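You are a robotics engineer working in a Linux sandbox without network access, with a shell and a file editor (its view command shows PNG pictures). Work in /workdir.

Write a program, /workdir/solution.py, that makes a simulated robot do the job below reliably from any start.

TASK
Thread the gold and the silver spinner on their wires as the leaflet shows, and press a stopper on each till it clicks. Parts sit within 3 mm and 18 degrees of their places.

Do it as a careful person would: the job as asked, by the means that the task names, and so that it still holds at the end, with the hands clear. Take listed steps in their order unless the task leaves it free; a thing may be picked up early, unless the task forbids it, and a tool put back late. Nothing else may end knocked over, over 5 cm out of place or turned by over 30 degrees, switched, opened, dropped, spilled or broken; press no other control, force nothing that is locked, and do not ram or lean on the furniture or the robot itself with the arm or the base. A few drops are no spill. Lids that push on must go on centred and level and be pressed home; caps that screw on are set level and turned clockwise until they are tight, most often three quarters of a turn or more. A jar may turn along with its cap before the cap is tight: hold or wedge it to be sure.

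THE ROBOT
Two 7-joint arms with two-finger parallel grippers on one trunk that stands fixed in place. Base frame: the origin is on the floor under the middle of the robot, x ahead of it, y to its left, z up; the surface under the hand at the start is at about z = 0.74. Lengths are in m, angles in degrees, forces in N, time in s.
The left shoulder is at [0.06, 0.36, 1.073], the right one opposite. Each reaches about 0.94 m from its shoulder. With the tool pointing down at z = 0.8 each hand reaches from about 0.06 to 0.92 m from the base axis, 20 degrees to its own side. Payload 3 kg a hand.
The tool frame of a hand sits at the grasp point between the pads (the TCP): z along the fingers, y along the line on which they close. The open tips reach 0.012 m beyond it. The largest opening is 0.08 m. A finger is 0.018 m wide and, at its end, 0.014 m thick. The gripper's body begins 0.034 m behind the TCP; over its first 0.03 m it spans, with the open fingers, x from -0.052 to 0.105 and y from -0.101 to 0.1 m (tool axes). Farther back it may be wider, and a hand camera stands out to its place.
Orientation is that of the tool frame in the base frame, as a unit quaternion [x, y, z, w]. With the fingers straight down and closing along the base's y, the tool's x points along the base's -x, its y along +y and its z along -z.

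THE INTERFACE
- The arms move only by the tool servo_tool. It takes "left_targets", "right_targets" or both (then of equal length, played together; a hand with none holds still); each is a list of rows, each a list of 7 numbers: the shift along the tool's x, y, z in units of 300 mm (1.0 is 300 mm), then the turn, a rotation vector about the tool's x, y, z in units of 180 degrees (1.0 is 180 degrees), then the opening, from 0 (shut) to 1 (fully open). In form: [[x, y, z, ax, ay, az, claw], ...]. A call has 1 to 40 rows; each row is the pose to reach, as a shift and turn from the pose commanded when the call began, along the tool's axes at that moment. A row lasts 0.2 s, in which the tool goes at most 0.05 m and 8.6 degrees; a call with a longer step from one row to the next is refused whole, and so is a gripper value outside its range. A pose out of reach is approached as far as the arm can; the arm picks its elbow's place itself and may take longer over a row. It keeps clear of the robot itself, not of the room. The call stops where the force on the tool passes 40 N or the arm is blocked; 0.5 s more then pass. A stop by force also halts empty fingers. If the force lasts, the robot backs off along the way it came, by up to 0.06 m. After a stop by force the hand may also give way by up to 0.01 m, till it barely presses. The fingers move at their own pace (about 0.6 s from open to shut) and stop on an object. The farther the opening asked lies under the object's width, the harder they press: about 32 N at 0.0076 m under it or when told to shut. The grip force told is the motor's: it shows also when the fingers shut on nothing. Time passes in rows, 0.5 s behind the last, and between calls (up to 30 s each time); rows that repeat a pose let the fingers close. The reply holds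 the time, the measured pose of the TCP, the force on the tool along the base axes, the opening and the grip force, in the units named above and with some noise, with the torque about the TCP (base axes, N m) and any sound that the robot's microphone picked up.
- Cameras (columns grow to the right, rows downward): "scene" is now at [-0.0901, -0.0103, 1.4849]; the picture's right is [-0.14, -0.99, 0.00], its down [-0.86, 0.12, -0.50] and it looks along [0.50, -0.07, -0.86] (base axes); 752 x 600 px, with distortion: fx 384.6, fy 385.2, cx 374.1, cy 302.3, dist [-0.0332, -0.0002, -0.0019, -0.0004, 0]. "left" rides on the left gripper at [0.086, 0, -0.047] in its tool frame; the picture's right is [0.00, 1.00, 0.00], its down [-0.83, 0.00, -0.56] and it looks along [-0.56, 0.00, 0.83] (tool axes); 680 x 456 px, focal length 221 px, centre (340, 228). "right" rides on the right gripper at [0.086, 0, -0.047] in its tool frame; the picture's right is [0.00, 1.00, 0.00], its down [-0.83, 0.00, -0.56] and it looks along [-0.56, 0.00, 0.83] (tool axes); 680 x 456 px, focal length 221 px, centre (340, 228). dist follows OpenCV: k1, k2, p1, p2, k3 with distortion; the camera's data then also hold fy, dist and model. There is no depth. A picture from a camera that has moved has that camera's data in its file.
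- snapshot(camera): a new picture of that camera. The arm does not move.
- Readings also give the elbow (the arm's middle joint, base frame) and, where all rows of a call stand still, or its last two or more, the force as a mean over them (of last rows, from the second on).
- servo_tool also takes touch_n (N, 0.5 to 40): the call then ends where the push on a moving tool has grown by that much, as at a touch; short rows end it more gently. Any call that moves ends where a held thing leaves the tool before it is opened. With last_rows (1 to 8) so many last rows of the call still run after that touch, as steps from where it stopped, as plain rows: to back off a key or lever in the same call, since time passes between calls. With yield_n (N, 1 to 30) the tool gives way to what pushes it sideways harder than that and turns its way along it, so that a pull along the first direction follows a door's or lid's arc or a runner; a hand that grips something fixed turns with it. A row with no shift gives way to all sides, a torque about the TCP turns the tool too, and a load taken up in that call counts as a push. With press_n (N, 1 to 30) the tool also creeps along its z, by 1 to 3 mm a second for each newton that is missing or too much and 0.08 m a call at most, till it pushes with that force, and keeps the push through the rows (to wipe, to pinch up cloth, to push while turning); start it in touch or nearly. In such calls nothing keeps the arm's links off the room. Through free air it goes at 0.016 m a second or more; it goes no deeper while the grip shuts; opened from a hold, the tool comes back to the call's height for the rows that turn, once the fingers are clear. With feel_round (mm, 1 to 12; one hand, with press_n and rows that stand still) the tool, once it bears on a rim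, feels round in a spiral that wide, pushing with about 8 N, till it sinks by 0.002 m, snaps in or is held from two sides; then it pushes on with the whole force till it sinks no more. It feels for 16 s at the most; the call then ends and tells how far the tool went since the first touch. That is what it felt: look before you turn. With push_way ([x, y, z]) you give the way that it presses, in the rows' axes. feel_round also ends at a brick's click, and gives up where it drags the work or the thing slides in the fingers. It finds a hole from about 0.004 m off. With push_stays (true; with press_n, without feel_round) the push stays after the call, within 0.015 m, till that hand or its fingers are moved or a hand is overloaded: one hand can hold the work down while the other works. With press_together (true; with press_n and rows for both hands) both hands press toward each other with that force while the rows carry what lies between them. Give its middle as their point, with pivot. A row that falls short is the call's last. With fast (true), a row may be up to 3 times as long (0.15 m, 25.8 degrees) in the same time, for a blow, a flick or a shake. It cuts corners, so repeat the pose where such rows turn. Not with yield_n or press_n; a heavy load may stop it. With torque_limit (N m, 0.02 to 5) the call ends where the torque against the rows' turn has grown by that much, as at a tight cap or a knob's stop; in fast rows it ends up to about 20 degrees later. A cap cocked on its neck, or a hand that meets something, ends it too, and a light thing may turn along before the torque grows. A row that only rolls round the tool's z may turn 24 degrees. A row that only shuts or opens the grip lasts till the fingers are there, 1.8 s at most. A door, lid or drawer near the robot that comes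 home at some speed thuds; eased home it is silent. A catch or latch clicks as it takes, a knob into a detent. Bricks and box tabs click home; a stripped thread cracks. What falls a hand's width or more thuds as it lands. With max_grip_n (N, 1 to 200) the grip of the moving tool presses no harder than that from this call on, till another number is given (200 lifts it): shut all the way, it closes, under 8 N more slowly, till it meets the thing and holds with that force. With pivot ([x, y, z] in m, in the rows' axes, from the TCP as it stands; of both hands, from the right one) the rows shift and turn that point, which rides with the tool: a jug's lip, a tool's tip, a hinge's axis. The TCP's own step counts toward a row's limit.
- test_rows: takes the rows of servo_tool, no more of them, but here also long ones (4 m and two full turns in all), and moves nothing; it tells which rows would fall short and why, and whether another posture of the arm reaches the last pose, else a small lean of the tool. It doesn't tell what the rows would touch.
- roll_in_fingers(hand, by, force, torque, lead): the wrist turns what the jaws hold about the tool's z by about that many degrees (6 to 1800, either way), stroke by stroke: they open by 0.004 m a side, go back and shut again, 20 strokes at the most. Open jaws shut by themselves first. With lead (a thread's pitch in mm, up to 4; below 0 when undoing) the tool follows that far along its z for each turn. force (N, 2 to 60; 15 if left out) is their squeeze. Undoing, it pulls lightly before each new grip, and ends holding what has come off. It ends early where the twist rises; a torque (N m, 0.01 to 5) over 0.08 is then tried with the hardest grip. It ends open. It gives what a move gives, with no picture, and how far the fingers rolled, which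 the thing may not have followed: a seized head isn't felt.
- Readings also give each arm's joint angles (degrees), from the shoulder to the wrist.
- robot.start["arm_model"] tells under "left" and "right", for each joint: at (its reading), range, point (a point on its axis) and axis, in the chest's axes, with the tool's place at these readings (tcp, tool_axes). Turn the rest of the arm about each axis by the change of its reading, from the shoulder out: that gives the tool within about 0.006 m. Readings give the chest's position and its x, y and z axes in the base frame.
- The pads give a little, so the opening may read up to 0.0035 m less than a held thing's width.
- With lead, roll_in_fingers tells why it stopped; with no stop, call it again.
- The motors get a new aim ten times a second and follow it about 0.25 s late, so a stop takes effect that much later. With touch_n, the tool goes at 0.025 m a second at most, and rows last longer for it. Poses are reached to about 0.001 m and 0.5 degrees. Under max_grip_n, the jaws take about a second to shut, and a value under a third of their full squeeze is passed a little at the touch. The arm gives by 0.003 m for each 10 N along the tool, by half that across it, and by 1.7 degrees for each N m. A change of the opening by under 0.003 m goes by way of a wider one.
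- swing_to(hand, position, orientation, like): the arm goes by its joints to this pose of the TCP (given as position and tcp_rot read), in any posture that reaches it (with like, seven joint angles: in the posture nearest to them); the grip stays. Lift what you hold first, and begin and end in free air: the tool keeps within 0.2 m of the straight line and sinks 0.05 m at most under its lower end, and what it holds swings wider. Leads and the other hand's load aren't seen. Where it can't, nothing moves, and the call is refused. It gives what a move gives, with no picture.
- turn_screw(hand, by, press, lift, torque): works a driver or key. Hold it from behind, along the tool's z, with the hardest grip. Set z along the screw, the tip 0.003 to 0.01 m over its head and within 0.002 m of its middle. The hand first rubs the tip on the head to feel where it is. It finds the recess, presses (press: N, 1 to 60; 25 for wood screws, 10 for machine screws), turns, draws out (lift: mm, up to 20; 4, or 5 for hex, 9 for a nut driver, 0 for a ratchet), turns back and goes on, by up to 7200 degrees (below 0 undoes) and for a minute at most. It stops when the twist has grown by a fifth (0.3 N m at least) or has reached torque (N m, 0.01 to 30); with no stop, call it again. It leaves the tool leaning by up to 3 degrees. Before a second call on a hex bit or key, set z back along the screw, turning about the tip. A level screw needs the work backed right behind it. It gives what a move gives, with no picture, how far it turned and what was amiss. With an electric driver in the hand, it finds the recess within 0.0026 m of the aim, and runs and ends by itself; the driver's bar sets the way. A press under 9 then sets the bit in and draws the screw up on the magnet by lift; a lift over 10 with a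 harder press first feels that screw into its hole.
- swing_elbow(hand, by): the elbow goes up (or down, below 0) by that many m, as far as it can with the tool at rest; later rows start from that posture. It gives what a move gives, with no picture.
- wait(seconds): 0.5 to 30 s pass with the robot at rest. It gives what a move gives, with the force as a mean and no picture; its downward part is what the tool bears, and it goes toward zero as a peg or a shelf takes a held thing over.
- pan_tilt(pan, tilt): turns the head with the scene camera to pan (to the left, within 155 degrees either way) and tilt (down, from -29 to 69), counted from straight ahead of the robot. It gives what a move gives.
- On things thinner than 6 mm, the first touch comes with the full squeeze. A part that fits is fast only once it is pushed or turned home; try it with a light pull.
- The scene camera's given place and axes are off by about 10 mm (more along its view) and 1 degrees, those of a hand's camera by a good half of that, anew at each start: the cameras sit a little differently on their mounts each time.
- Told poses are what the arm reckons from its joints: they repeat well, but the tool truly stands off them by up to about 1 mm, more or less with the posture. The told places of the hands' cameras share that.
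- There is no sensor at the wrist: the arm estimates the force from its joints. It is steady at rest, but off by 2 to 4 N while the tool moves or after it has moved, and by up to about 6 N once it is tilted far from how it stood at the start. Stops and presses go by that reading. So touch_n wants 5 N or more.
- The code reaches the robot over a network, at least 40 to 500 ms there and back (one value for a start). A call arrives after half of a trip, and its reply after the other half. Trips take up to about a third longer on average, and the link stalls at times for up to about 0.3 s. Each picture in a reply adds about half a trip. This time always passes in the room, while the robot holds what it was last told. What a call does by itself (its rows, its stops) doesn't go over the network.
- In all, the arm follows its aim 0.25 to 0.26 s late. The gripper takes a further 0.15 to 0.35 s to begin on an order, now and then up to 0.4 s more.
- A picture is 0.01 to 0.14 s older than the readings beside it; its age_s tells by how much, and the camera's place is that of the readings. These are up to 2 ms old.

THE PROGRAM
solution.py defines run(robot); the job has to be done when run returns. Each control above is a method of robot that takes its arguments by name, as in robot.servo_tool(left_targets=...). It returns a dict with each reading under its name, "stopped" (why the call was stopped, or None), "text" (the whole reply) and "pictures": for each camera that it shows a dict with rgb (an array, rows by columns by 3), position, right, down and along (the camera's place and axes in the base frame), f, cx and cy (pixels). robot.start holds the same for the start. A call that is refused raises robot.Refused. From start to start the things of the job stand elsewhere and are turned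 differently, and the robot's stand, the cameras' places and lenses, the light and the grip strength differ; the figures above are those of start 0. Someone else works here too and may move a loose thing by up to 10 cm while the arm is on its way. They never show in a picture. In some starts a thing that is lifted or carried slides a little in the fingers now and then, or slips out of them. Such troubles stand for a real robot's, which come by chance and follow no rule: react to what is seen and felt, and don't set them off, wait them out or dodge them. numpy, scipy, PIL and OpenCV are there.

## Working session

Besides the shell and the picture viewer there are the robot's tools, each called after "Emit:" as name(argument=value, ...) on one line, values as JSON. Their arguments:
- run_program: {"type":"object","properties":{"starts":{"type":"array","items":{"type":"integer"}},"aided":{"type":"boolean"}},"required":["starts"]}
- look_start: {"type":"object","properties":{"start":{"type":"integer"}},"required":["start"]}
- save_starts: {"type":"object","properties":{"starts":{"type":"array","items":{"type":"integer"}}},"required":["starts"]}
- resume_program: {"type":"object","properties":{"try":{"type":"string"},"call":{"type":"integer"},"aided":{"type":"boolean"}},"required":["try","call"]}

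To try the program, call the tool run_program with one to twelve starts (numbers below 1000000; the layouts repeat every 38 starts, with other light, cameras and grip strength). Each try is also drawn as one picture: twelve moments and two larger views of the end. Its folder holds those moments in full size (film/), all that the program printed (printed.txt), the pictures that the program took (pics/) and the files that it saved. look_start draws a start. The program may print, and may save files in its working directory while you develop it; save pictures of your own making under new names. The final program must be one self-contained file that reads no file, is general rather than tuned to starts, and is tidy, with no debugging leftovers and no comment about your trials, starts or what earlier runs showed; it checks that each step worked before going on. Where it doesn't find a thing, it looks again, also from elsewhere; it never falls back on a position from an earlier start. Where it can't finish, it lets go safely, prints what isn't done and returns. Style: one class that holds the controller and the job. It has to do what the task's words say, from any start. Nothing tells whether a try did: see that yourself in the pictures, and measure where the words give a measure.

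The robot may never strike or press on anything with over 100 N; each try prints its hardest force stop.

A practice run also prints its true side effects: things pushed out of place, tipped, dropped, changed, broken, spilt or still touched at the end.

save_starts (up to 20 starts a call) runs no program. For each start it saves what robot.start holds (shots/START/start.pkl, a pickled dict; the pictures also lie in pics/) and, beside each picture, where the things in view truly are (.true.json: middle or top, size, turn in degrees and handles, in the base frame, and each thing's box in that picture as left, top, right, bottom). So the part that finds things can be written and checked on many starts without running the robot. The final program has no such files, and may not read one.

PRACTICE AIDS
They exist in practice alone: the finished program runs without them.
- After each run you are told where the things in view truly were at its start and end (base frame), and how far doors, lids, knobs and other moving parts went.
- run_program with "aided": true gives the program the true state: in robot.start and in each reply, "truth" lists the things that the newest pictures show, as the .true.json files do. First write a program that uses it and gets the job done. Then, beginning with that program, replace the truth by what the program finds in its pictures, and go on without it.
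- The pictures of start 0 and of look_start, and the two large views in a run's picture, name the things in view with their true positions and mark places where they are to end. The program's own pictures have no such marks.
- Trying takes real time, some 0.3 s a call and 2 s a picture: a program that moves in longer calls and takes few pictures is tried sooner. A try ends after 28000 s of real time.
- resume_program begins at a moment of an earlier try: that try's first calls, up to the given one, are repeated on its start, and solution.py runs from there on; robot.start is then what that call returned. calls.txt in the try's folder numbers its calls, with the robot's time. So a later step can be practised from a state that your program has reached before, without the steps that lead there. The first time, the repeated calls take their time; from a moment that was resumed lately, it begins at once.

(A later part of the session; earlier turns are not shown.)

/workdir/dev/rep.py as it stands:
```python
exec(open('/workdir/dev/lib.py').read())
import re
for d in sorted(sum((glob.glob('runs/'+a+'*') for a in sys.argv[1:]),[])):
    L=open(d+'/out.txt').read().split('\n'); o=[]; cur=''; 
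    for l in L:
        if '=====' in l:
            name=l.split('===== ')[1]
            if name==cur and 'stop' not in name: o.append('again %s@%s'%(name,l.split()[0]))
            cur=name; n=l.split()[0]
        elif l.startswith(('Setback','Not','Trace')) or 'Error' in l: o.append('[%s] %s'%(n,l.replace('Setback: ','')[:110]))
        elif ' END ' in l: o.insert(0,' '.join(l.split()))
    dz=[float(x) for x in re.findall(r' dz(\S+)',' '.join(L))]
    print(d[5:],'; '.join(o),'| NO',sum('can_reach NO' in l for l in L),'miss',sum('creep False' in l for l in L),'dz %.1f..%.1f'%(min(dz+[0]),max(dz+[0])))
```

```bash
cd /workdir && export OMP_NUM_THREADS=1 && python dev/rep.py 028 2>&1 | tail -120
```

```text
028_start101 869 1325 END cpu 199 [7, 7]; again gold blade@438 | NO 0 miss 2 dz -1.3..1.9
028_start39 1141 2203 END cpu 920 [7, 7]; [158] the nickel body isn't where it was seen.; again nickel body@169; [256] the white bead isn't where it was seen.; again white bead@270; [270] the white bead isn't where it was seen.; again white bead@305; [305] the white bead isn't where it was seen.; again white bead@362; again silver blade@637; [637] the silver blade is not in the fingers.; again silver blade@687; [687] the silver blade isn't where it was seen.; again silver blade@713; [713] the left hand didn't arrive (it fell short).; again silver blade@768; [935] the pink bead doesn't go onto its wire.; again pink bead@1008 | NO 1 miss 7 dz -1.6..2.4
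028_start41 807 1624 END cpu 692 [2, 7]; [213] the yellow bead isn't where it was seen.; again yellow bead@227; again yellow bead@272; again yellow bead@311; again yellow bead@348; again yellow bead@400; [400] the yellow bead isn't where it was seen.; again yellow bead@423; [423] the yellow bead isn't where it was seen.; again yellow bead@462; [462] the yellow bead isn't where it was seen.; again yellow bead@486; [486] the yellow bead isn't where it was seen.; again yellow bead@510; [510] the jig has been moved.; [756] Not done: the gold spinner lacks its yellow bead, black bead, gold blade, orange bead, grey stopper, because t | NO 0 miss 3 dz -1.5..2.3
028_start43 1141 2118 END cpu 897 [7, 6]; [760] the left hand didn't arrive (stopped in row 5 (left hand): the arm was blocked (forearm on something outside);; [803] the left hand didn't arrive (stopped in row 4 (left hand): the arm was blocked (forearm on something outside);; [877] the grey stopper isn't where it was seen.; [886] the grey stopper isn't where it was seen.; [952] the grey stopper isn't where it was seen.; [1034] there is no way to grip the grey stopper.; [1034] Not done: the silver spinner lacks its grey stopper, because too many tries went wrong. | NO 0 miss 3 dz -1.1..1.5
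028_start44 1037 1851 END cpu 848 [7, 5]; again silver blade@497; again silver blade@548; [548] the right hand didn't arrive (it fell short).; again silver blade@601; [716] the pink bead isn't where it was seen.; again pink bead@724; [724] the pink bead isn't where it was seen.; again pink bead@752; [752] the pink bead isn't on its wire.; again pink bead@859; [859] there is no way to grip the pink bead.; again pink bead@875; [875] there is no way to grip the pink bead.; again pink bead@891; [891] there is no way to grip the pink bead.; again pink bead@907; [907] there is no way to grip the pink bead.; again pink bead@923; [923] there is no way to grip the pink bead.; again pink bead@939; [939] there is no way to grip the pink bead.; again pink bead@955; [955] there is no way to grip the pink bead.; [971] Not done: the silver spinner lacks its pink bead, grey stopper, because too many tries went wrong. | NO 0 miss 1 dz -6.8..2.4
028_start53 1042 2157 END cpu 939 [7, 7]; again gold blade@441; again gold blade@492; again gold blade@546; again gold blade@602; again gold blade@659; again gold blade@715; [933] there is no way to grip the grey stopper. | NO 0 miss 4 dz -1.4..1.5
028_start62 778 1113 END cpu 409 [7, 7]; again gold blade@431 | NO 0 miss 3 dz -1.7..1.1
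028_start68 716 1051 END cpu 465 [7, 7]; [376] the right hand didn't arrive (it fell short).; again gold blade@422 | NO 0 miss 3 dz -1.3..2.3
028_start69 779 1267 END cpu 454 [7, 7]; [192] the yellow bead isn't where it was seen.; again yellow bead@202; [448] the silver blade is not in the fingers.; again silver blade@486; again silver blade@535 | NO 0 miss 2 dz -1.1..1.3
028_start70 811 1223 END cpu 273 [7, 7]; [117] the brass body is not in the fingers.; again brass body@142; again brass body@197; [740] the grey stopper isn't where it was seen. | NO 0 miss 2 dz -1.1..1.6
028_start71 780 1170 END cpu 413 [7, 7]; [236] the white bead isn't where it was seen.; again white bead@246; [347] the blue bead is not in the fingers.; again blue bead@381; [483] the silver blade isn't where it was seen.; again silver blade@497 | NO 0 miss 2 dz -1.4..2.9
028_start72 785 1093 END cpu 354 [7, 7]; [373] the left hand didn't arrive (it fell short).; again gold blade@417; [417] the left hand didn't arrive (it fell short).; again gold blade@464 | NO 0 miss 2 dz -1.3..1.7
```

```bash
cd /workdir && cat src/90_job.py
```

```text
# ---------------------------------------------------------------- the job

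class SpinnerJob:
    """Drives the robot through the job. A step that doesn't work raises RuntimeError and is tried anew."""

    def __init__(self, robot):
        self.robot, self.reading = robot, robot.start
        self.mounts, self.gains = {}, dict.fromkeys(SIDE, 1.0)
        for self.hand in ("right", "left"):
            self.mounts[self.hand] = inverse(self.tool()) @ told_camera(robot.start["pictures"][self.hand])
        self.opening = 0.08
        self.bench = None
        self.surveys = 0
        self.loose = []  # sightings of the parts that lie on the bench
        self.held = None  # the sighting, in the tool frame, of the part in the fingers
        self.stacks = ([], [])  # sightings, in the jig's frame, of the parts on each wire
        self.lost = {}  # by the name of its sort, the place where a part went missing
        self.refuted = []  # sightings that a closer look didn't bear out
        self.unreached = []  # hands and the tool poses that they didn't get to
        self.abandoned = {}  # by wire, why work on it was given up
        self.deeds = []  # what has been done so far, and to which sort of part
        self.strokes = []  # the figures of the best strokes that were planned so far
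        self.slid = 0.0  # how far the jig has been slid along its length
        self.snags = []  # clouds of points where the fingertips came down on something unforeseen

    # ------------------------------------------------------------ the controller

    def read(self, name):
        return np.array(self.reading[f"{self.hand}_{name}"])

    def tool(self):
        return pose(self.read("position"), Rotation.from_quat(self.read("tcp_rot")).as_matrix())

    def heard(self, sound):
        return sound in self.reading.get("heard", "")

    def is_at(self, goal, distance, degrees):
        error = inverse(goal) @ self.tool()
        return length(place_of(error)) < distance and length(rotation_vector(turn_of(error))) < degrees * DEG

    def play(self, poses, **options):
        """Goes through tool poses; tells whether nothing stopped the hand."""
        rows = rows_for(self.tool(), np.array(poses), self.opening)
        self.reading = self.robot.servo_tool(**{f"{self.hand}_targets": rows}, **options)
        if self.held and self.read("gripper_width") < 3 * MM:
            name, self.held = self.held.sort.name, None
            self.lost[name] = place_of(self.tool())
            raise RuntimeError(f"the {name} is not in the fingers")
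        return not self.reading["stopped"]

    def move(self, goal, step=0.045, **options):
        """Goes straight to a tool pose and comes to rest. A tiny turn is left out, as it would only shake the tool."""
        if self.is_at(goal, np.inf, 0.8):
            goal = pose(place_of(goal), turn_of(self.tool()))
        for _ in range(3):
            poses = way(self.hand, self.tool(), goal, step)
            if len(poses) <= 20:
                return self.play([*poses, goal, goal], **options)
            if not self.play(poses[:20], **options):
                break
        return False

    def shift(self, vector, step=0.01, **options):
        return self.move(shifted(self.tool(), vector), step, **options)

    def settle(self, goal):
        """Takes out what is left of the error in the tool's place."""
        for _ in range(3):
            if not self.is_at(goal, 0.45 * MM, np.inf):
                self.shift(place_of(goal) - place_of(self.tool()), 2 * MM)

    def reach(self, goal, step=0.045, **options):
        """Goes straight to a tool pose and makes sure that the hand got there."""
        if not (self.move(goal, step, **options) and self.is_at(goal, 5 * MM, 3)):
            self.unreached.append((self.hand, goal))
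            raise RuntimeError(f"the {self.hand} hand didn't arrive ({self.reading['stopped'] or 'it fell short'})")

    def travel(self, goal):
        """Goes to a tool pose over whatever is in the way."""
        for stop in plan_route(self.hand, self.tool(), goal, self.opening, self.reliefs()[14])[:-1]:
            if not (self.is_at(stop, 3 * MM, 1) or np.allclose(stop, goal) or self.move(stop)):
                raise RuntimeError(f"the {self.hand} hand was stopped on its way ({self.reading['stopped']})")
        self.reach(goal)

    def set_jaws(self, opening, **options):
        self.opening = opening
        self.play([self.tool()] * 3, **options)

    def let_go(self, opening):
        self.held = None
        self.set_jaws(opening)
        self.shift(30 * MM * Z)

    def withdraw(self, station=PARK):
        """Rises and goes by the joints to a station, which also keeps the elbow from drifting toward the wall."""
        self.shift(max(1.0 - self.tool()[2, 3], 0) * Z, 0.045)
        goal = own_side(self.hand, *station)
        self.reading = self.robot.swing_to(hand=self.hand, position=place_of(goal).tolist(), like=EASY_POSTURE,
                                           orientation=Rotation.from_matrix(turn_of(goal)).as_quat().tolist())

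    def use(self, hand):
        if hand != self.hand:
            self.withdraw()
            self.hand = hand

    def look(self):
        picture = self.robot.snapshot(camera=self.hand)["pictures"][self.hand]
        return self.view_of(picture, self.tool())

    def view_of(self, picture, tool):
        rgb = np.uint8(np.minimum(picture["rgb"] * self.gains[self.hand], 255))
        return make_view({**picture, "rgb": rgb}, tool, self.mounts[self.hand], self.read("gripper_width"))

    def aversion(self, hand, tools):
        """The cost of changing hands, of turning the tool, and of poses like those that weren't reached."""
        def turn_from(tool):
            return np.arccos(np.clip((np.sum(turn_of(tools) * turn_of(tool), axis=(-1, -2)) - 1) / 2, -1, 1)) / DEG

        costs = np.minimum(turn_from(self.tool()) / 100, 0.4) if hand == self.hand else 0.8
        for its_hand, tool in self.unreached:
            near = (its_hand == hand) & (length((place_of(tools) - place_of(tool))[..., :2]) < 0.03)
            costs = costs + near * excess(turn_from(tool), 20, 10)
        return costs

    def can_reach(self, goal):
        """Asks the robot whether the hand gets to a tool pose from above."""
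        above = shifted(goal, max(0.95 - goal[2, 3], 0) * Z)
        rows = rows_for(self.tool(), np.array([*way(self.hand, self.tool(), above)[::-3][::-1], goal]), 0.04)
        if "fall short" in self.robot.test_rows(**{f"{self.hand}_targets": rows})["text"]:
            self.unreached.append((self.hand, goal))
            return False
        return True

    def choose_stance(self, tools, costs, width, reliefs):
        """The best of some tool poses that the robot says it can reach."""
        for _ in range(8):
            stance = best_stance(self.hand, tools, costs + strain(self.hand, tools) + self.aversion(self.hand, tools),
                                 width, reliefs)
            if not stance:
                break
            if self.can_reach(stance.tool):
                return stance
        raise RuntimeError(f"there is no room for the {self.hand} hand")

    def look_at(self, place, height, earlier=(), side=X, leeway=180):
        """A view of a place with the tool that high over it: from within some degrees of a side, but unlike the earlier ones."""
        yaw, pitch, retreat = grid(np.arange(0, 360, 15), [-25, 0, 25], [0, 0.03, 0.07, 0.12]).T
        homeward = unit(place_of(own_side(self.hand, *HOME)) - place)
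        tools = pose(place + height * Z + np.outer(retreat, homeward), attitude(yaw, pitch))
        sides = unit(tools[:, :3, 0] * [1, 1, 0])
        costs = np.abs(pitch) / 15 + retreat / 0.02 + excess(angle_between(sides, side) / DEG, leeway, leeway + 100)
        costs += sum(excess(dot(sides, unit(view.tool[:3, 0] * [1, 1, 0])), -0.3, 0.7) for view in earlier)
        self.opening = 0.0 if self.held else WIDE
        self.travel(self.choose_stance(tools, costs, 0.036, self.reliefs()).tool)
        return self.look()

    # ------------------------------------------------------------ knowing the bench

    def reliefs(self, without=None, wires=(0, 1), slide=0.0):
        """What the hands have to keep clear of, or would have to if the jig were slid along by so much."""
        bench = with_jig(self.bench, self.bench.jig @ pose(slide * X)) if slide else self.bench
        clouds = [cloud_of(part) for part in self.loose if part is not without] + self.snags
        clouds += [apply(bench.jig, cloud_of(part)) for part in sum(self.stacks, []) if part is not without]
        return obstacles(bench, clouds, wires)

    def survey(self):
        """Looks the bench over with both hands, each time from somewhat other places, and finds what lies on it."""
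        sway = np.sin(self.surveys * np.array([2.1, 4.0, 0, 1.3, 2.6])) * [0.02, 0.05, 0, 25, 8]
        self.surveys += 1
        views = []
        for hand in sorted(SIDE, key=lambda hand: (hand == self.hand) == (self.bench is None)):
            self.use(hand)
            self.opening = 0.08
            shots = []
            for station in SURVEY:
                (self.pass_by if self.bench else self.move)(own_side(hand, *(station + sway)))
                shots.append((self.robot.snapshot(camera=hand)["pictures"][hand], self.tool()))
            if not self.bench:
                self.mounts[hand] = true_mount([self.view_of(*shot) for shot in shots], self.opening)
                self.gains[hand] *= table_white([self.view_of(*shot) for shot in shots])
            views += [self.view_of(*shot) for shot in shots]
        if not self.bench:
            self.find_bench(views)
        self.check_jig(views[-1])
        wanted = [sorts[wire] for wire in (0, 1) for sorts in STEPS[len(self.stacks[wire]):]]
        self.loose = find_parts(wanted, views, self.bench, self.refuted)

    def pass_by(self, station):
        """Goes as near to a place to look from as there is room for."""
        reliefs = self.reliefs()
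        stations = way(self.hand, own_side(self.hand, *HOME), station, 0.02)
        stance = best_stance(self.hand, stations, np.linspace(1, 0, len(stations)), 0.066, reliefs)
        for stop in plan_route(self.hand, self.tool(), stance.tool, self.opening, reliefs[14]):
            if not self.is_at(stop, 3 * MM, 1):
                self.move(stop)

    def find_bench(self, views):
        self.bench = find_fixtures([view for k, view in enumerate(views) if k % len(SURVEY) in (0, 3, 5)])
        if not self.bench:
            raise RuntimeError("the jig, the boards and the leaflet don't all show")
        self.place_jig(self.bench.jig)

    def jig_form(self, topmost=0):
        return jig_shape([len(stack) for stack in self.stacks], topmost)

    def place_jig(self, jig):
        self.bench = with_jig(self.bench, jig)

    def check_jig(self, view):
        """Tells whether a view shows the jig elsewhere than it was, and takes note if so."""
        jig, quality = find_jig(view, self.jig_form(), self.bench.jig)
        moved = quality > 0.5 and quality > fit(self.jig_form(), self.bench.jig, [view], FLAT)[1] + 0.1
        if moved:
            self.place_jig(jig)
        return moved

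    def fit_jig(self, views):
        """Fits the jig's pose to close views; tells whether they show it where it was, and seeks it if not.

        The topmost parts on the wires stand in for the labels where those are out of the picture.
        """
        form, least = pictured(self.jig_form(), self.bench.jig, views[-1]), 0.42
        if len(form.creases) < 20:
            form, least = pictured(self.jig_form(2), self.bench.jig, views[-1]), 0.3
        jig, quality = fit(form, self.bench.jig, views, [MM, MM, 0, 0, 0, DEG], reach=4)
        if quality > least:
            self.place_jig(jig)
        elif not self.check_jig(views[-1]):
            self.seek_jig()
        return quality > least

    def seek_jig(self):
        views = []
        for _ in range(4):
            views.append(self.look_at(place_of(self.bench.jig), 0.24, views))
            self.check_jig(views[-1])
            jig, quality = fit(self.jig_form(), self.bench.jig, views[-1:], FLAT, reach=5)
            if quality > 0.4:
                return self.place_jig(jig)
        raise RuntimeError("the jig doesn't show")

    def search_near(self, place, sort):
        """Looks for a part on the bench round a place."""
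        views = []
        for _ in range(3):
            views.append(self.look_at(np.array([*place[:2], TABLE]), 0.16, views))
        self.loose = find_parts([sort], views, self.bench, self.refuted, self.loose, place)

    def locate(self, sort):
        """A sighting of a loose part of that sort. One that isn't known is sought where it was lost, then everywhere."""
        if sort.name in self.lost:
            self.search_near(self.lost.pop(sort.name), sort)
        for last in (False, False, True):
            parts = [part for part in self.loose if part.sort is sort]
            if parts:
                return max(parts, key=lambda part: part.rating)
            if not last:
                self.survey()
        raise LookupError(f"the {sort.name} isn't to be seen")

    def forget(self, part):
        self.loose = [other for other in self.loose if other is not part]
        self.snags = []

    def lose(self, part):
        self.forget(part)
        self.lost[part.sort.name] = middle_of(part)

    # ------------------------------------------------------------ picking up

    def plan(self, planner, *arguments):
        """The best of a planner's plans that the robot says it can follow, or None."""
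        for _ in range(8):
            plan = planner(*arguments, self.aversion)
            if not plan:
                break
            self.use(plan.hand)
            if self.can_reach(plan.pick.tool) and self.can_reach(plan.place.tool):
                return plan
        return None

    def goal_on(self, wire):
        return wire_goal(self.bench.jig, wire, len(self.stacks[wire]), self.reliefs(wires=[1 - wire]))

    def options(self, part, wire):
        """What can be done about a part: deeds, their costs over that of the grip, their planners and what those take.

        The part is threaded at once. If it lies awkwardly, it is first laid on a free patch of the table
        or pushed out of its corner, or the jig makes way for the arm.
        """
        reliefs = self.reliefs(without=part)
        yield "thread", 0, plan_carry, [true_hold(part)], reliefs, self.goal_on(wire)
        patch = table_goal(self.bench, self.reliefs(), place_of(part.pose), 0.02, righting_tilt(part))
        yield "lay", 4, plan_carry, rough_holds(part), reliefs, patch
        if part.sort.family == "blade":
            yield "lay by the leaf", 6, plan_carry, [leaf_hold(part)], reliefs, patch
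        yield "push", 6.5, plan_push, part, reliefs, self.strokes
        yield ("shove", 8, plan_shove, rough_holds(part), patch, self.bench.jig, self.slid,
< truncated lines 299-306 >
...nd self.plan(*planning)
            if plan and (not best or plan.pick.cost + extra < best.cost):
                best = altered(plan, deed=deed, cost=plan.pick.cost + extra)
        if not best:
            self.lose(part)
            raise RuntimeError(f"there is no way to grip the {part.sort.name}")
        self.use(best.hand)
        return best

    def observe(self, part, view, views):
        """Adds a view to those of a loose part and brings its sighting up to date."""
        if self.tool()[2, 3] > TABLE + 0.09 and self.check_jig(view):
            raise RuntimeError("the jig has been moved")
        newest = windows([view], middle_of(part), part.sort.extent + 20 * MM)
        views += newest
        if clear_views(part, newest, self.bench.ground):
            sort, clear = part.sort, clear_views(part, views, self.bench.ground)
            seen = rated(sort, sight(sort, middle_of(part), clear, self.bench, 5 * MM).pose, clear, evenly_lit=False)
            if seen.rating < (0.25 if sort.family == "blade" else 0.2) or score(sort.shape, seen.pose[None], newest)[0] < 0.14:
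                self.refuted.append(part)
                self.lose(part)
                raise RuntimeError(f"the {part.sort.name} isn't where it was seen")
            part.pose, part.rating = seen.pose, seen.rating

    def lookout(self, plan, height):
        """The tool pose at that height over a plan's grip, or higher if the wide open fingers need it."""
        tool = shifted(plan.pick.tool, height * Z)
        return shifted(tool, max(3 * MM - headroom(self.reliefs()[3], apply(tool, fingers(0, WIDE))), 0) * Z)

    def examine(self, part, plan, views):
        """Comes down toward a part while looking at it, and looks from other sides too if that leaves a doubt."""
        self.opening = WIDE
        for height in (0.1, 0.055, 0.02):
            self.travel(self.lookout(plan, height))
            self.observe(part, self.look(), views)
        for _ in range(7 - len(views)):
            if in_doubt(part, views, self.bench):
                self.observe(part, self.look_at(middle_of(part), 30 * MM, views[2:]), views)

    def approach(self, part, wire):
        """Brings a hand just over a part, with a fresh sighting of it; returns the plan for it."""
        plan, views = self.choose_plan(part, wire), {hand: [] for hand in SIDE}
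        for _ in range(3):
            self.examine(part, plan, views[plan.hand])
            plan = self.choose_plan(part, wire)
            if self.is_at(self.lookout(plan, 0.02), 12 * MM, 17):
                return plan
        self.travel(self.lookout(plan, 0.02))
        return plan

    def descend(self, tool, opening):
        """Lowers the fingers to a tool pose, feeling for anything that is in their way."""
        self.opening = opening
        self.reach(shifted(tool, max(self.tool()[2, 3] - tool[2, 3], 0) * Z))
        if not self.move(shifted(tool, 3 * MM * Z), 5 * MM, touch_n=8):
            jaws = fingers(opening, opening)
            self.snags.append(apply(self.tool(), jaws[jaws[:, 2] > 11 * MM]))
            raise RuntimeError("the fingers met something on their way down")
        self.shift(place_of(tool) - place_of(self.tool()), 1.5 * MM)

    def pick_up(self, part, plan):
        """Grips a part and lifts it clear."""
        exact = plan.deed == "thread"
        self.descend(plan.pick.tool, plan.pick.opening)
        self.forget(part)
        frame = plan.pick.tool @ inverse(plan.grip) if exact else part.pose
        self.held = altered(part, pose=inverse(self.tool()) @ frame)
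        self.set_jaws(0)
        if exact and abs(self.read("gripper_width") + 1.3 * MM - plan.width) > 2 * MM:
            self.let_go(plan.pick.opening)
            self.loose.append(part)
            raise RuntimeError(f"the fingers didn't close squarely on the {part.sort.name}")
        self.held.pose[1, 3] *= not exact
        self.shift(25 * MM * Z, 5 * MM)

    def push(self, part, plan):
        """Feels for the ground beside a part, and skims along it to push the part."""
        self.descend(shifted(plan.pick.tool, 2 * MM * Z), plan.pick.opening)
        self.creep(5 * MM, MM, 3.5)
        for lift in (2 * MM, MM):
            self.shift(lift * Z)
            if self.shift(place_of(plan.place.tool - self.tool()) * [1, 1, 0], 5 * MM, touch_n=10):
                break
        part.pose = pushed(part, np.array([[plan.pick.tool, self.tool()]]), self.opening, 0.5)[0, -1]
        self.lose(part)
        self.shift(3 * MM * unit(place_of(plan.pick.tool - plan.place.tool)))
        self.shift(30 * MM * Z)

    def shove(self, plan):
        """Slides the jig along by pushing on its end, and sees where it got to."""
        former = self.bench.jig
        self.descend(plan.pick.tool, plan.pick.opening)
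        self.move(plan.place.tool, 4 * MM, touch_n=25)
        self.shift(4 * MM * unit(place_of(plan.pick.tool - plan.place.tool)))
        self.shift(40 * MM * Z)
        self.place_jig(former @ pose(plan.slide * X))
        self.seek_jig()
        self.slid += (inverse(former) @ self.bench.jig)[0, 3]

    def set_down(self, tool):
        """Lays the held part on the table under a tool pose."""
        lowest = apply(tool, np.vstack([cloud_of(self.held), fingers(0, 0.03)]))[:, 2].min()
        landing = shifted(tool, (TABLE + MM - lowest) * Z)
        self.travel(shifted(landing, (15 * MM + self.held.sort.extent) * Z))
        self.move(landing, 4 * MM, touch_n=6)
        self.loose.append(altered(self.held, pose=self.tool() @ self.held.pose))
        self.let_go(self.read("gripper_width") + 14 * MM)

    # ------------------------------------------------------------ threading

    def check_seat(self, view):
        """Takes note if a view shows that the held part has slid or turned between the pads."""
        fits = [sight_in_hand(self.held, view, *freedom) for freedom in ((MM, 0), (6 * MM, 0), (6 * MM, 20))]
        best = np.argmax([seen.rating - doubt for seen, doubt in zip(fits, (0, 0.12, 0.27))])
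        if best:
            self.held = fits[best]

    def aim(self, wire):
        """Brings the held part just over a wire's tip, measuring both; returns where to let it go.

        Where the fingers would hide the wire, the first look is taken from farther back.
        """
        sort = self.held.sort
        for _ in range(4):
            goal = self.goal_on(wire)
            place = self.choose_stance(goal.poses @ inverse(self.held.pose), goal.costs, 2 * sort.radius, goal.reliefs)
            place.height, place.spin = goal.heights[place.index], goal.spins[place.index]
            high = self.over_wire(wire, place, WIRE_TIP + sort.half + 45 * MM)
            self.travel(shifted(high, -0.07 * max(high[2, 0], 0) * high[:3, 2] * [1, 1, 0]))
            views = [self.look()]
            if self.fit_jig(views):
                if not self.is_at(high, 5 * MM, 3):
                    self.reach(high)
                self.reach(self.over_wire(wire, place, WIRE_TIP + sort.half + 10 * MM), 0.012)
                views.append(self.look())
                self.check_seat(views[-1])
                if self.fit_jig(views):
                    return place
        raise RuntimeError(f"the {sort.name} can't be brought over its wire")

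    def over_wire(self, wire, place, height):
        """The tool pose that puts the held part on a wire's axis at that height."""
        return on_wire(self.bench.jig, wire, height, place.spin) @ inverse(self.held.pose)

    def creep(self, depth, step, most):
        """Steps down until something pushes back with that force or snaps; tells whether nothing did."""
        rest, count = self.read("wrist_force"), int(np.ceil(depth / step))
        for _ in range(count):
            self.shift(-depth / count * Z)
            push = self.read("wrist_force") - rest
            if max(push[2], length(push[:2]) / 1.5) > most or self.heard("snap"):
                return False
        return True

    def start_on_wire(self, wire):
        """Feels the held part's bore onto a wire; returns where to let it go."""
        place, sort = self.aim(wire), self.held.sort
        for along, across in ((0, 0), (1, 0), (-1, 0), (0, 1), (0, -1)):
            sideways = self.tool()[:3, 1]
            start = shifted(self.over_wire(wire, place, WIRE_TIP + sort.half + 2 * MM),
                            (along * np.cross(sideways, Z) + across * sideways) * min(sort.radius / 3, 1.8 * MM))
            self.move(start, 3 * MM)
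            self.settle(start)
            if self.creep((7.5 if sort.family == "stopper" else 10) * MM, 2.1 * MM, 4):
                return place
            self.move(shifted(start, 4 * MM * Z), 4 * MM)
            self.check_seat(self.look())
        raise RuntimeError(f"the {sort.name} doesn't go onto its wire")

    def thread(self, wire):
        """Slides the held part down a wire, or presses it on until it clicks if it is a stopper; returns its spin."""
        place = self.start_on_wire(wire)
        depth = self.tool()[2, 3] - self.over_wire(wire, place, place.height)[2, 3]
        if self.held.sort.family == "stopper":
            self.creep(depth + 7 * MM, MM, 15)
            if not self.heard("snap"):
                raise RuntimeError("the stopper didn't click")
        else:
            self.shift(-depth * Z, 4 * MM, touch_n=7)
        self.let_go(place.opening)
        return place.spin

    def inspect(self, wire, step, spin=0.0):
        """Tells whether a step's part shows on its wire, and notes how it and the blade sit; spin is the blade's."""
        views = []
        for _ in range(4):
            tip = on_wire(self.bench.jig, wire, WIRE_TIP, spin)
            views.append(self.look_at(place_of(tip), 30 * MM, views, tip[:3, 0], 105 if step < BLADE_STEP else 45))
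            self.fit_jig(views[-1:])
            for seen_step in sorted({min(step, BLADE_STEP), step}):
                part = sight_on_wire(seen_step, wire, self.bench.jig, views[-1:])
                if shown := part.rating > (0.28 if seen_step == BLADE_STEP else 0.2):
                    self.stacks[wire][seen_step:seen_step + 1] = [altered(part, pose=inverse(self.bench.jig) @ part.pose)]
            if shown:
                return True
        return False

    def blade_spin(self, wire):
        """By how many degrees a wire's blade, if it has one, is turned from pointing outward."""
        for blade in self.stacks[wire][BLADE_STEP:]:
            leaf = apply(inverse(on_wire(np.eye(4), wire, 0)) @ blade.pose, LEAF_WAIST)
            return np.arctan2(leaf[1], leaf[0]) / DEG
        return 0.0

    def turn_blade(self, wire):
        """Swings a wire's blade toward pointing outward, with the open fingers as a fork."""
        blade = self.stacks[wire][BLADE_STEP]
        plan = self.plan(plan_swing, on_wire(self.bench.jig, wire, blade.pose[2, 3]), self.blade_spin(wire),
                         self.reliefs(without=blade))
        if not plan:
            raise RuntimeError(f"there is no room to turn the {WIRES[wire]} blade")
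        self.opening = plan.pick.opening
        self.travel(shifted(plan.pick.tool, 45 * MM * Z))
        self.reach(plan.pick.tool, 5 * MM, touch_n=7)
        self.set_jaws(FORK_WIDTH)
        self.play(plan.path, touch_n=8)
        self.let_go(plan.pick.opening)
        self.inspect(wire, BLADE_STEP, plan.spin)

    def add_part(self, wire):
        """One try at putting the next part on a wire."""
        step = len(self.stacks[wire])
        sort = STEPS[step][wire]
        if abs(self.read("joint angles")[2]) > 25:
            self.withdraw(HOME)
        part = self.locate(sort)
        plan = self.approach(part, wire)
        self.deeds.append((plan.deed, sort.name))
        if plan.deed == "push":
            return self.push(part, plan)
        if plan.deed == "shove":
            return self.shove(plan)
        self.pick_up(part, plan)
        if plan.deed != "thread":
            self.set_down(plan.place.tool)
        elif not self.inspect(wire, step, self.thread(wire) * (step == BLADE_STEP)):
            self.lost[sort.name] = place_of(on_wire(self.bench.jig, wire, 0))
            raise RuntimeError(f"the {sort.name} isn't on its wire")

    def recover(self):
        """Gets the hand free and empty after a mishap."""
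        if not self.held:
            self.set_jaws(max(self.opening, 12 * MM))
        self.shift(np.clip(0.95 - self.tool()[2, 3], 0, 0.05) * Z)
        if self.held:
            goal = table_goal(self.bench, self.reliefs(), place_of(self.tool()), 0.05, 0)
            self.set_down(self.choose_stance(goal.poses @ pose(turn=FINGERS_DOWN), 0, 0.025, goal.reliefs).tool)

    def attempt(self, action, *arguments):
        """Carries out an action and tells whether it worked; if it didn't, the hand is made free again."""
        for tries, deed in enumerate([lambda: action(*arguments)] + 3 * [self.recover]):
            try:
                deed()
                return tries == 0
            except (RuntimeError, self.robot.Refused) as trouble:
                print(f"Setback: {trouble}.")
        return False

    def do_step(self, step, wire):
        """Gets a step's part onto a wire, and has that wire's blade point outward afterward."""
        try:
            for _ in range(10):
                if wire not in self.abandoned and len(self.stacks[wire]) == step:
                    self.attempt(self.add_part, wire)
        except LookupError as trouble:
            self.abandoned[wire] = trouble
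        if len(self.stacks[wire]) == step:
            self.abandoned.setdefault(wire, "too many tries went wrong")
        for _ in range(6):
            if abs(self.blade_spin(wire)) > 8:
                self.attempt(self.turn_blade, wire)

    def review(self, wire):
        """Looks at a finished spinner once more, and reopens its last step if the stopper isn't there."""
        if len(self.stacks[wire]) == len(STEPS) and not self.inspect(wire, len(STEPS) - 1, self.blade_spin(wire)):
            self.lost[self.stacks[wire].pop().sort.name] = place_of(self.bench.jig)

    def report(self):
        for wire, name in enumerate(WIRES):
            if wire in self.abandoned:
                missing = ", ".join(sorts[wire].name for sorts in STEPS[len(self.stacks[wire]):])
                print(f"Not done: the {name} spinner lacks its {missing}, because {self.abandoned[wire]}.")
            if abs(self.blade_spin(wire)) > 18:
                print(f"Not done: the {name} blade doesn't point outward.")

    def run(self):
        for step, wire in itertools.product(range(len(STEPS)), (0, 1)):
            self.do_step(step, wire)
        for wire in (1, 0):
            self.attempt(self.review, wire)
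            self.do_step(len(STEPS) - 1, wire)
        if not self.attempt(self.withdraw):
            self.attempt(self.withdraw, HOME)
        self.report()


def run(robot):
    SpinnerJob(robot).run()
```

```bash
cd /workdir && sed -n 295,312p src/90_job.py; cat dev/seg.sh; cat dev/trace.py; ls runs/028_start41 runs/028_start41/film
```

```text
        if part.sort.family == "blade":
            yield "lay by the leaf", 6, plan_carry, [leaf_hold(part)], reliefs, patch
        yield "push", 6.5, plan_push, part, reliefs, self.strokes
        yield ("shove", 8, plan_shove, rough_holds(part), patch, self.bench.jig, self.slid,
               lambda slide: self.reliefs(without=part, slide=slide))

    def choose_plan(self, part, wire):
        """The cheapest plan for a part; a deed costs more each time that it has to be repeated."""
        best = None
        for deed, extra, *planning in self.options(part, wire):
            extra += 2 * self.deeds.count((deed, part.sort.name))
            plan = (not best or best.cost > extra + 2.5) and self.plan(*planning)
            if plan and (not best or plan.pick.cost + extra < best.cost):
                best = altered(plan, deed=deed, cost=plan.pick.cost + extra)
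        if not best:
            self.lose(part)
            raise RuntimeError(f"there is no way to grip the {part.sort.name}")
        self.use(best.hand)
# seg.sh run from to [pattern to drop]
awk -v a=$2 -v b=$3 '{if($1+0>0)n=$1+0; if(n>=a&&n<=b)print}' runs/$1/out.txt | grep -v -E "plan_carry NONE|place_jig|${4:-xxxx}" | awk '/plan_carry/{p=$0;next} {if(p)print p; p=""; print}' | sed -E 's/ +/ /g; s/TRUE err/E/' | cut -c1-${W:-130}


# ---- development tracing (not part of the final program)
import sys,pickle,time,functools,traceback,warnings
warnings.simplefilter('ignore',RuntimeWarning)
np.set_printoptions(precision=1,suppress=True,linewidth=200)
cv2.setNumThreads(1)
_LIMIT=1300; _J=None; _shots=[]; _n=[0]; _truth={}
def _log(*a): print('%4d %5.0f'%(_n[0],_J.reading['time_s'] if _J else 0),*a,flush=True)
def _p(P): return '%s t%.0f y%.0f'%(place_of(P)*1e3,angle_between(P[:3,2],Z)/DEG,np.arctan2(P[1,0],P[0,0])/DEG)
def _true(sort,near):
    c=[t for t in _truth.get('now',[]) if t['name'].replace('spinner ','').replace('wire ','grey ')==sort.name]
    return min(c,key=lambda t:length(near-t['centre'])) if c else None
def _err(s,T=np.eye(4)):
    m=apply(T,middle_of(s)); t=_true(s.sort,m)
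    return ' TRUE err %s t%d y%d'%((m-t['centre'])@turn_of(T)*1e3,t['tilt'],t['yaw']) if t else ''
def _wrap(name,say,cls=None):
    f=getattr(cls,name) if cls else globals()[name]
    @functools.wraps(f)
    def g(*a,**k):
        t0=time.process_time(); r=f(*a,**k); m=say(r,*a,**k)
        if m: _log(name,m,'(%.0fs)'%(time.process_time()-t0) if time.process_time()-t0>3 else '')
        return r
    setattr(cls,name,g) if cls else globals().__setitem__(name,g)
def _pitch(T): return round(np.arctan2(T[2,0],-T[2,2])/DEG)
def _dump(tag,**k): pickle.dump((tag,_n[0],k),open('log.pkl','ab'))
def _ss(s): return (s.sort.name,s.pose)
def _state(J): return dict(mounts=J.mounts,gains=J.gains,hand=J.hand,opening=J.opening,surveys=J.surveys,bench=J.bench and {k:v for k,v in vars(J.bench).items() if k!='ground'},loose=[_ss(s) for s in J.loose],stacks=[[_ss(s) for s in st] for st in J.stacks],held=J.held and _ss(J.held))
_wrap('plan_carry',lambda p,*a:'NONE' if not p else '%s c%.1f(%.1f,%.1f) p%d>%d w%d o%s'%(p.hand[0],p.cost,p.pick.cost,p.place.cost,_pitch(p.pick.tool),_pitch(p.place.tool),p.width*1e3,place_of(inverse(p.grip))[::2]*1e3))
_wrap('plan_push',lambda p,part,*a:'NONE' if not p else '%s c%.1f o%d lean%.0f by %s -> %s'%(p.hand[0],3*p.pick.cost,p.pick.opening*1e3,lean_of(p.pick.tool),place_of(p.place.tool-p.pick.tool)[:2]*1e3,_p(pushed(part,np.array([[p.pick.tool,p.place.tool]]),p.pick.opening,.5)[0,-1])))
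_wrap('plan_shove',lambda p,*a:'NONE' if not p else '%s c%.1f lean%.0f slide %.0f'%(p.hand[0],3*p.pick.cost,lean_of(p.pick.tool),p.slide*1e3))
_wrap('plan_swing',lambda p,h,s,*a:'NONE' if not p else '%s c%.1f lean%.0f %.0f>%.0f'%(p.hand[0],p.pick.cost,lean_of(p.pick.tool),s,p.spin))
_wrap('choose_plan',lambda p,*a:p.deed!='thread' and '%s %.1f'%(p.deed,p.cost),SpinnerJob)
_wrap('sight',lambda s,k,c,V,*a:sys._getframe(2).f_code.co_name=='observe' and '%.2f/%.2f b%.2f %s%s'%(s.rating,rated(s.sort,s.pose,V[-1:]).rating,bore_evidence(s.sort,s.pose[None],V)[0],_p(s.pose),_err(s)))
_wrap('sight_on_wire',lambda s,step,w,*a:'%s %.2f dz%.1f %s%s'%(s.sort.name,s.rating,(s.pose[2,3]-TABLE-seat_height(step))*1e3,_p(s.pose),_err(s)))
_wrap('sight_in_hand',lambda s,h,*a:'%.2f moved %s turned %s%s'%(s.rating,(place_of(s.pose)-place_of(h.pose))*1e3,rotation_vector(turn_of(s.pose)@turn_of(h.pose).T)/DEG,_err(s,_J.tool())))
_wrap('find_parts',lambda F,W,*a:'%d of %d '%(len(F),len(W))+' '.join('%s:%.2f'%(f.sort.name[:4],f.rating) for f in F if f.rating<.45))
_wrap('place_jig',lambda r,J,jig:_p(jig),SpinnerJob)
_wrap('fit_jig',lambda r,J,v:'%s %.2f %s'%(r,score(J.jig_form(),J.bench.jig[None],v)[0],_p(J.bench.jig)),SpinnerJob)
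_wrap('can_reach',lambda r,*a:not r and 'NO',SpinnerJob)
_wrap('set_jaws',lambda r,J,o,**k:not o and 'width %.1f F%s'%(J.read('gripper_width')*1e3,J.read('wrist_force')),SpinnerJob)
class _Robot:
    def __init__(s,r): s.r=r; s.start=r.start; s.Refused=r.Refused; s.track=[]
    def __getattr__(s,name):
        def f(**k):
            r=getattr(s.r,name)(**k); _n[0]+=1
            if name=='snapshot':
                _truth['now']=r.get('truth',[]); p=r['pictures'][k['camera']]; fr=sys._getframe(1); fr=fr.f_back if fr.f_code.co_name=='look' else fr
                _dump('shot',by=fr.f_code.co_name,picture={**p,'rgb':cv2.imencode('.png',p['rgb'])[1]},tool=_J.tool(),width=_J.read('gripper_width'),truth=_truth['now'],**_state(_J))
            elif name=='servo_tool':
                s.track.append((r[_J.hand+'_position'][2]*1e3,r[_J.hand+'_wrist_force']))
                if r['stopped'] or r.get('heard'): _log('  !',(r['stopped'] or '').replace('the force on the tool','F').split(';')[0][11:75],r.get('heard'),np.array(r[_J.hand+'_position'])*1e3,r[_J.hand+'_wrist_force'])
            elif name=='test_rows' and 'short' in r['text']: _log('  ',r['text'][:150])
            return r
        return f
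_creep=SpinnerJob.creep
def _c(J,*a,**k):
    J.robot.track=[]; r=_creep(J,*a,**k); T=J.robot.track; _log('creep',r,' '.join('%.1f:%.0f/%.0f'%(z,f[2]-T[0][1][2],length(np.subtract(f,T[0][1])[:2])) for z,f in T)); return r
SpinnerJob.creep=_c
_add=SpinnerJob.add_part
def _a(J,wire):
    if _n[0]>_LIMIT: raise LookupError('dev limit')
    _log('=====',STEPS[len(J.stacks[wire])][wire].name); _dump('state',time=J.reading['time_s'],at=J.reading['left_position']+J.reading['right_position'],**_state(J)); return _add(J,wire)
SpinnerJob.add_part=_a
def _restore(J,k):
    K={s.name:s for st in STEPS for s in st}; S=lambda a:Record(sort=K[a[0]],pose=a[1],rating=.5)
    J.mounts,J.gains,J.hand,J.opening,J.surveys=k['mounts'],k['gains'],k['hand'],k['opening'],k['surveys']
    J.bench=Record(**k['bench']); J.place_jig(J.bench.jig); J.loose=[S(a) for a in k['loose']]; J.stacks=tuple([S(a) for a in st] for st in k['stacks']); J.held=k['held'] and S(k['held'])
def _records(path):
    with open(path,'rb') as f:
        while f.peek(1): yield pickle.load(f)
def _main(J): J.run()
def run(robot):
    global _J
    if 'arm_model' not in robot.start or robot.start.get('time_s',9)>1: robot.start={**robot.wait(seconds=.5),'pictures':pickle.load(open('/workdir/shots/0/start.pkl','rb'))['pictures']}
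    out=sys.stdout; sys.stdout=open('out.txt','w'); _J=J=SpinnerJob(_Robot(robot))
    try:
        if robot.start['time_s']>1:
            import glob
            at=robot.start['left_position']+robot.start['right_position']
            C=[(length(np.subtract(k['at'],at)),n,k) for d in open('/workdir/dev/resume.txt').read().split() for t,n,k in _records(f'/workdir/runs/{d}/log.pkl') if t=='state']
            d,_n[0],k=min(C,key=lambda c:c[0]); _log('resumed',d); _restore(J,k)
        _main(J)
    except Exception: print(traceback.format_exc()); print('CRASH',traceback.format_exc()[-300:],file=out)
    finally: _log('END cpu %.0f'%time.process_time(),[len(s) for s in J.stacks]); _dump('state',time=J.reading['time_s'],at=J.reading['left_position']+J.reading['right_position'],**_state(J)); sys.stdout=out
runs/028_start41:
calls.txt
film
film.png
log.pkl
out.txt
pics
printed.txt
solution.py

runs/028_start41/film:
00_0s.png
01_37s.png
02_114s.png
03_161s.png
04_228s.png
05_318s.png
06_561s.png
07_820s.png
08_1013s.png
09_1183s.png
10_1457s.png
11_1624s.png
```

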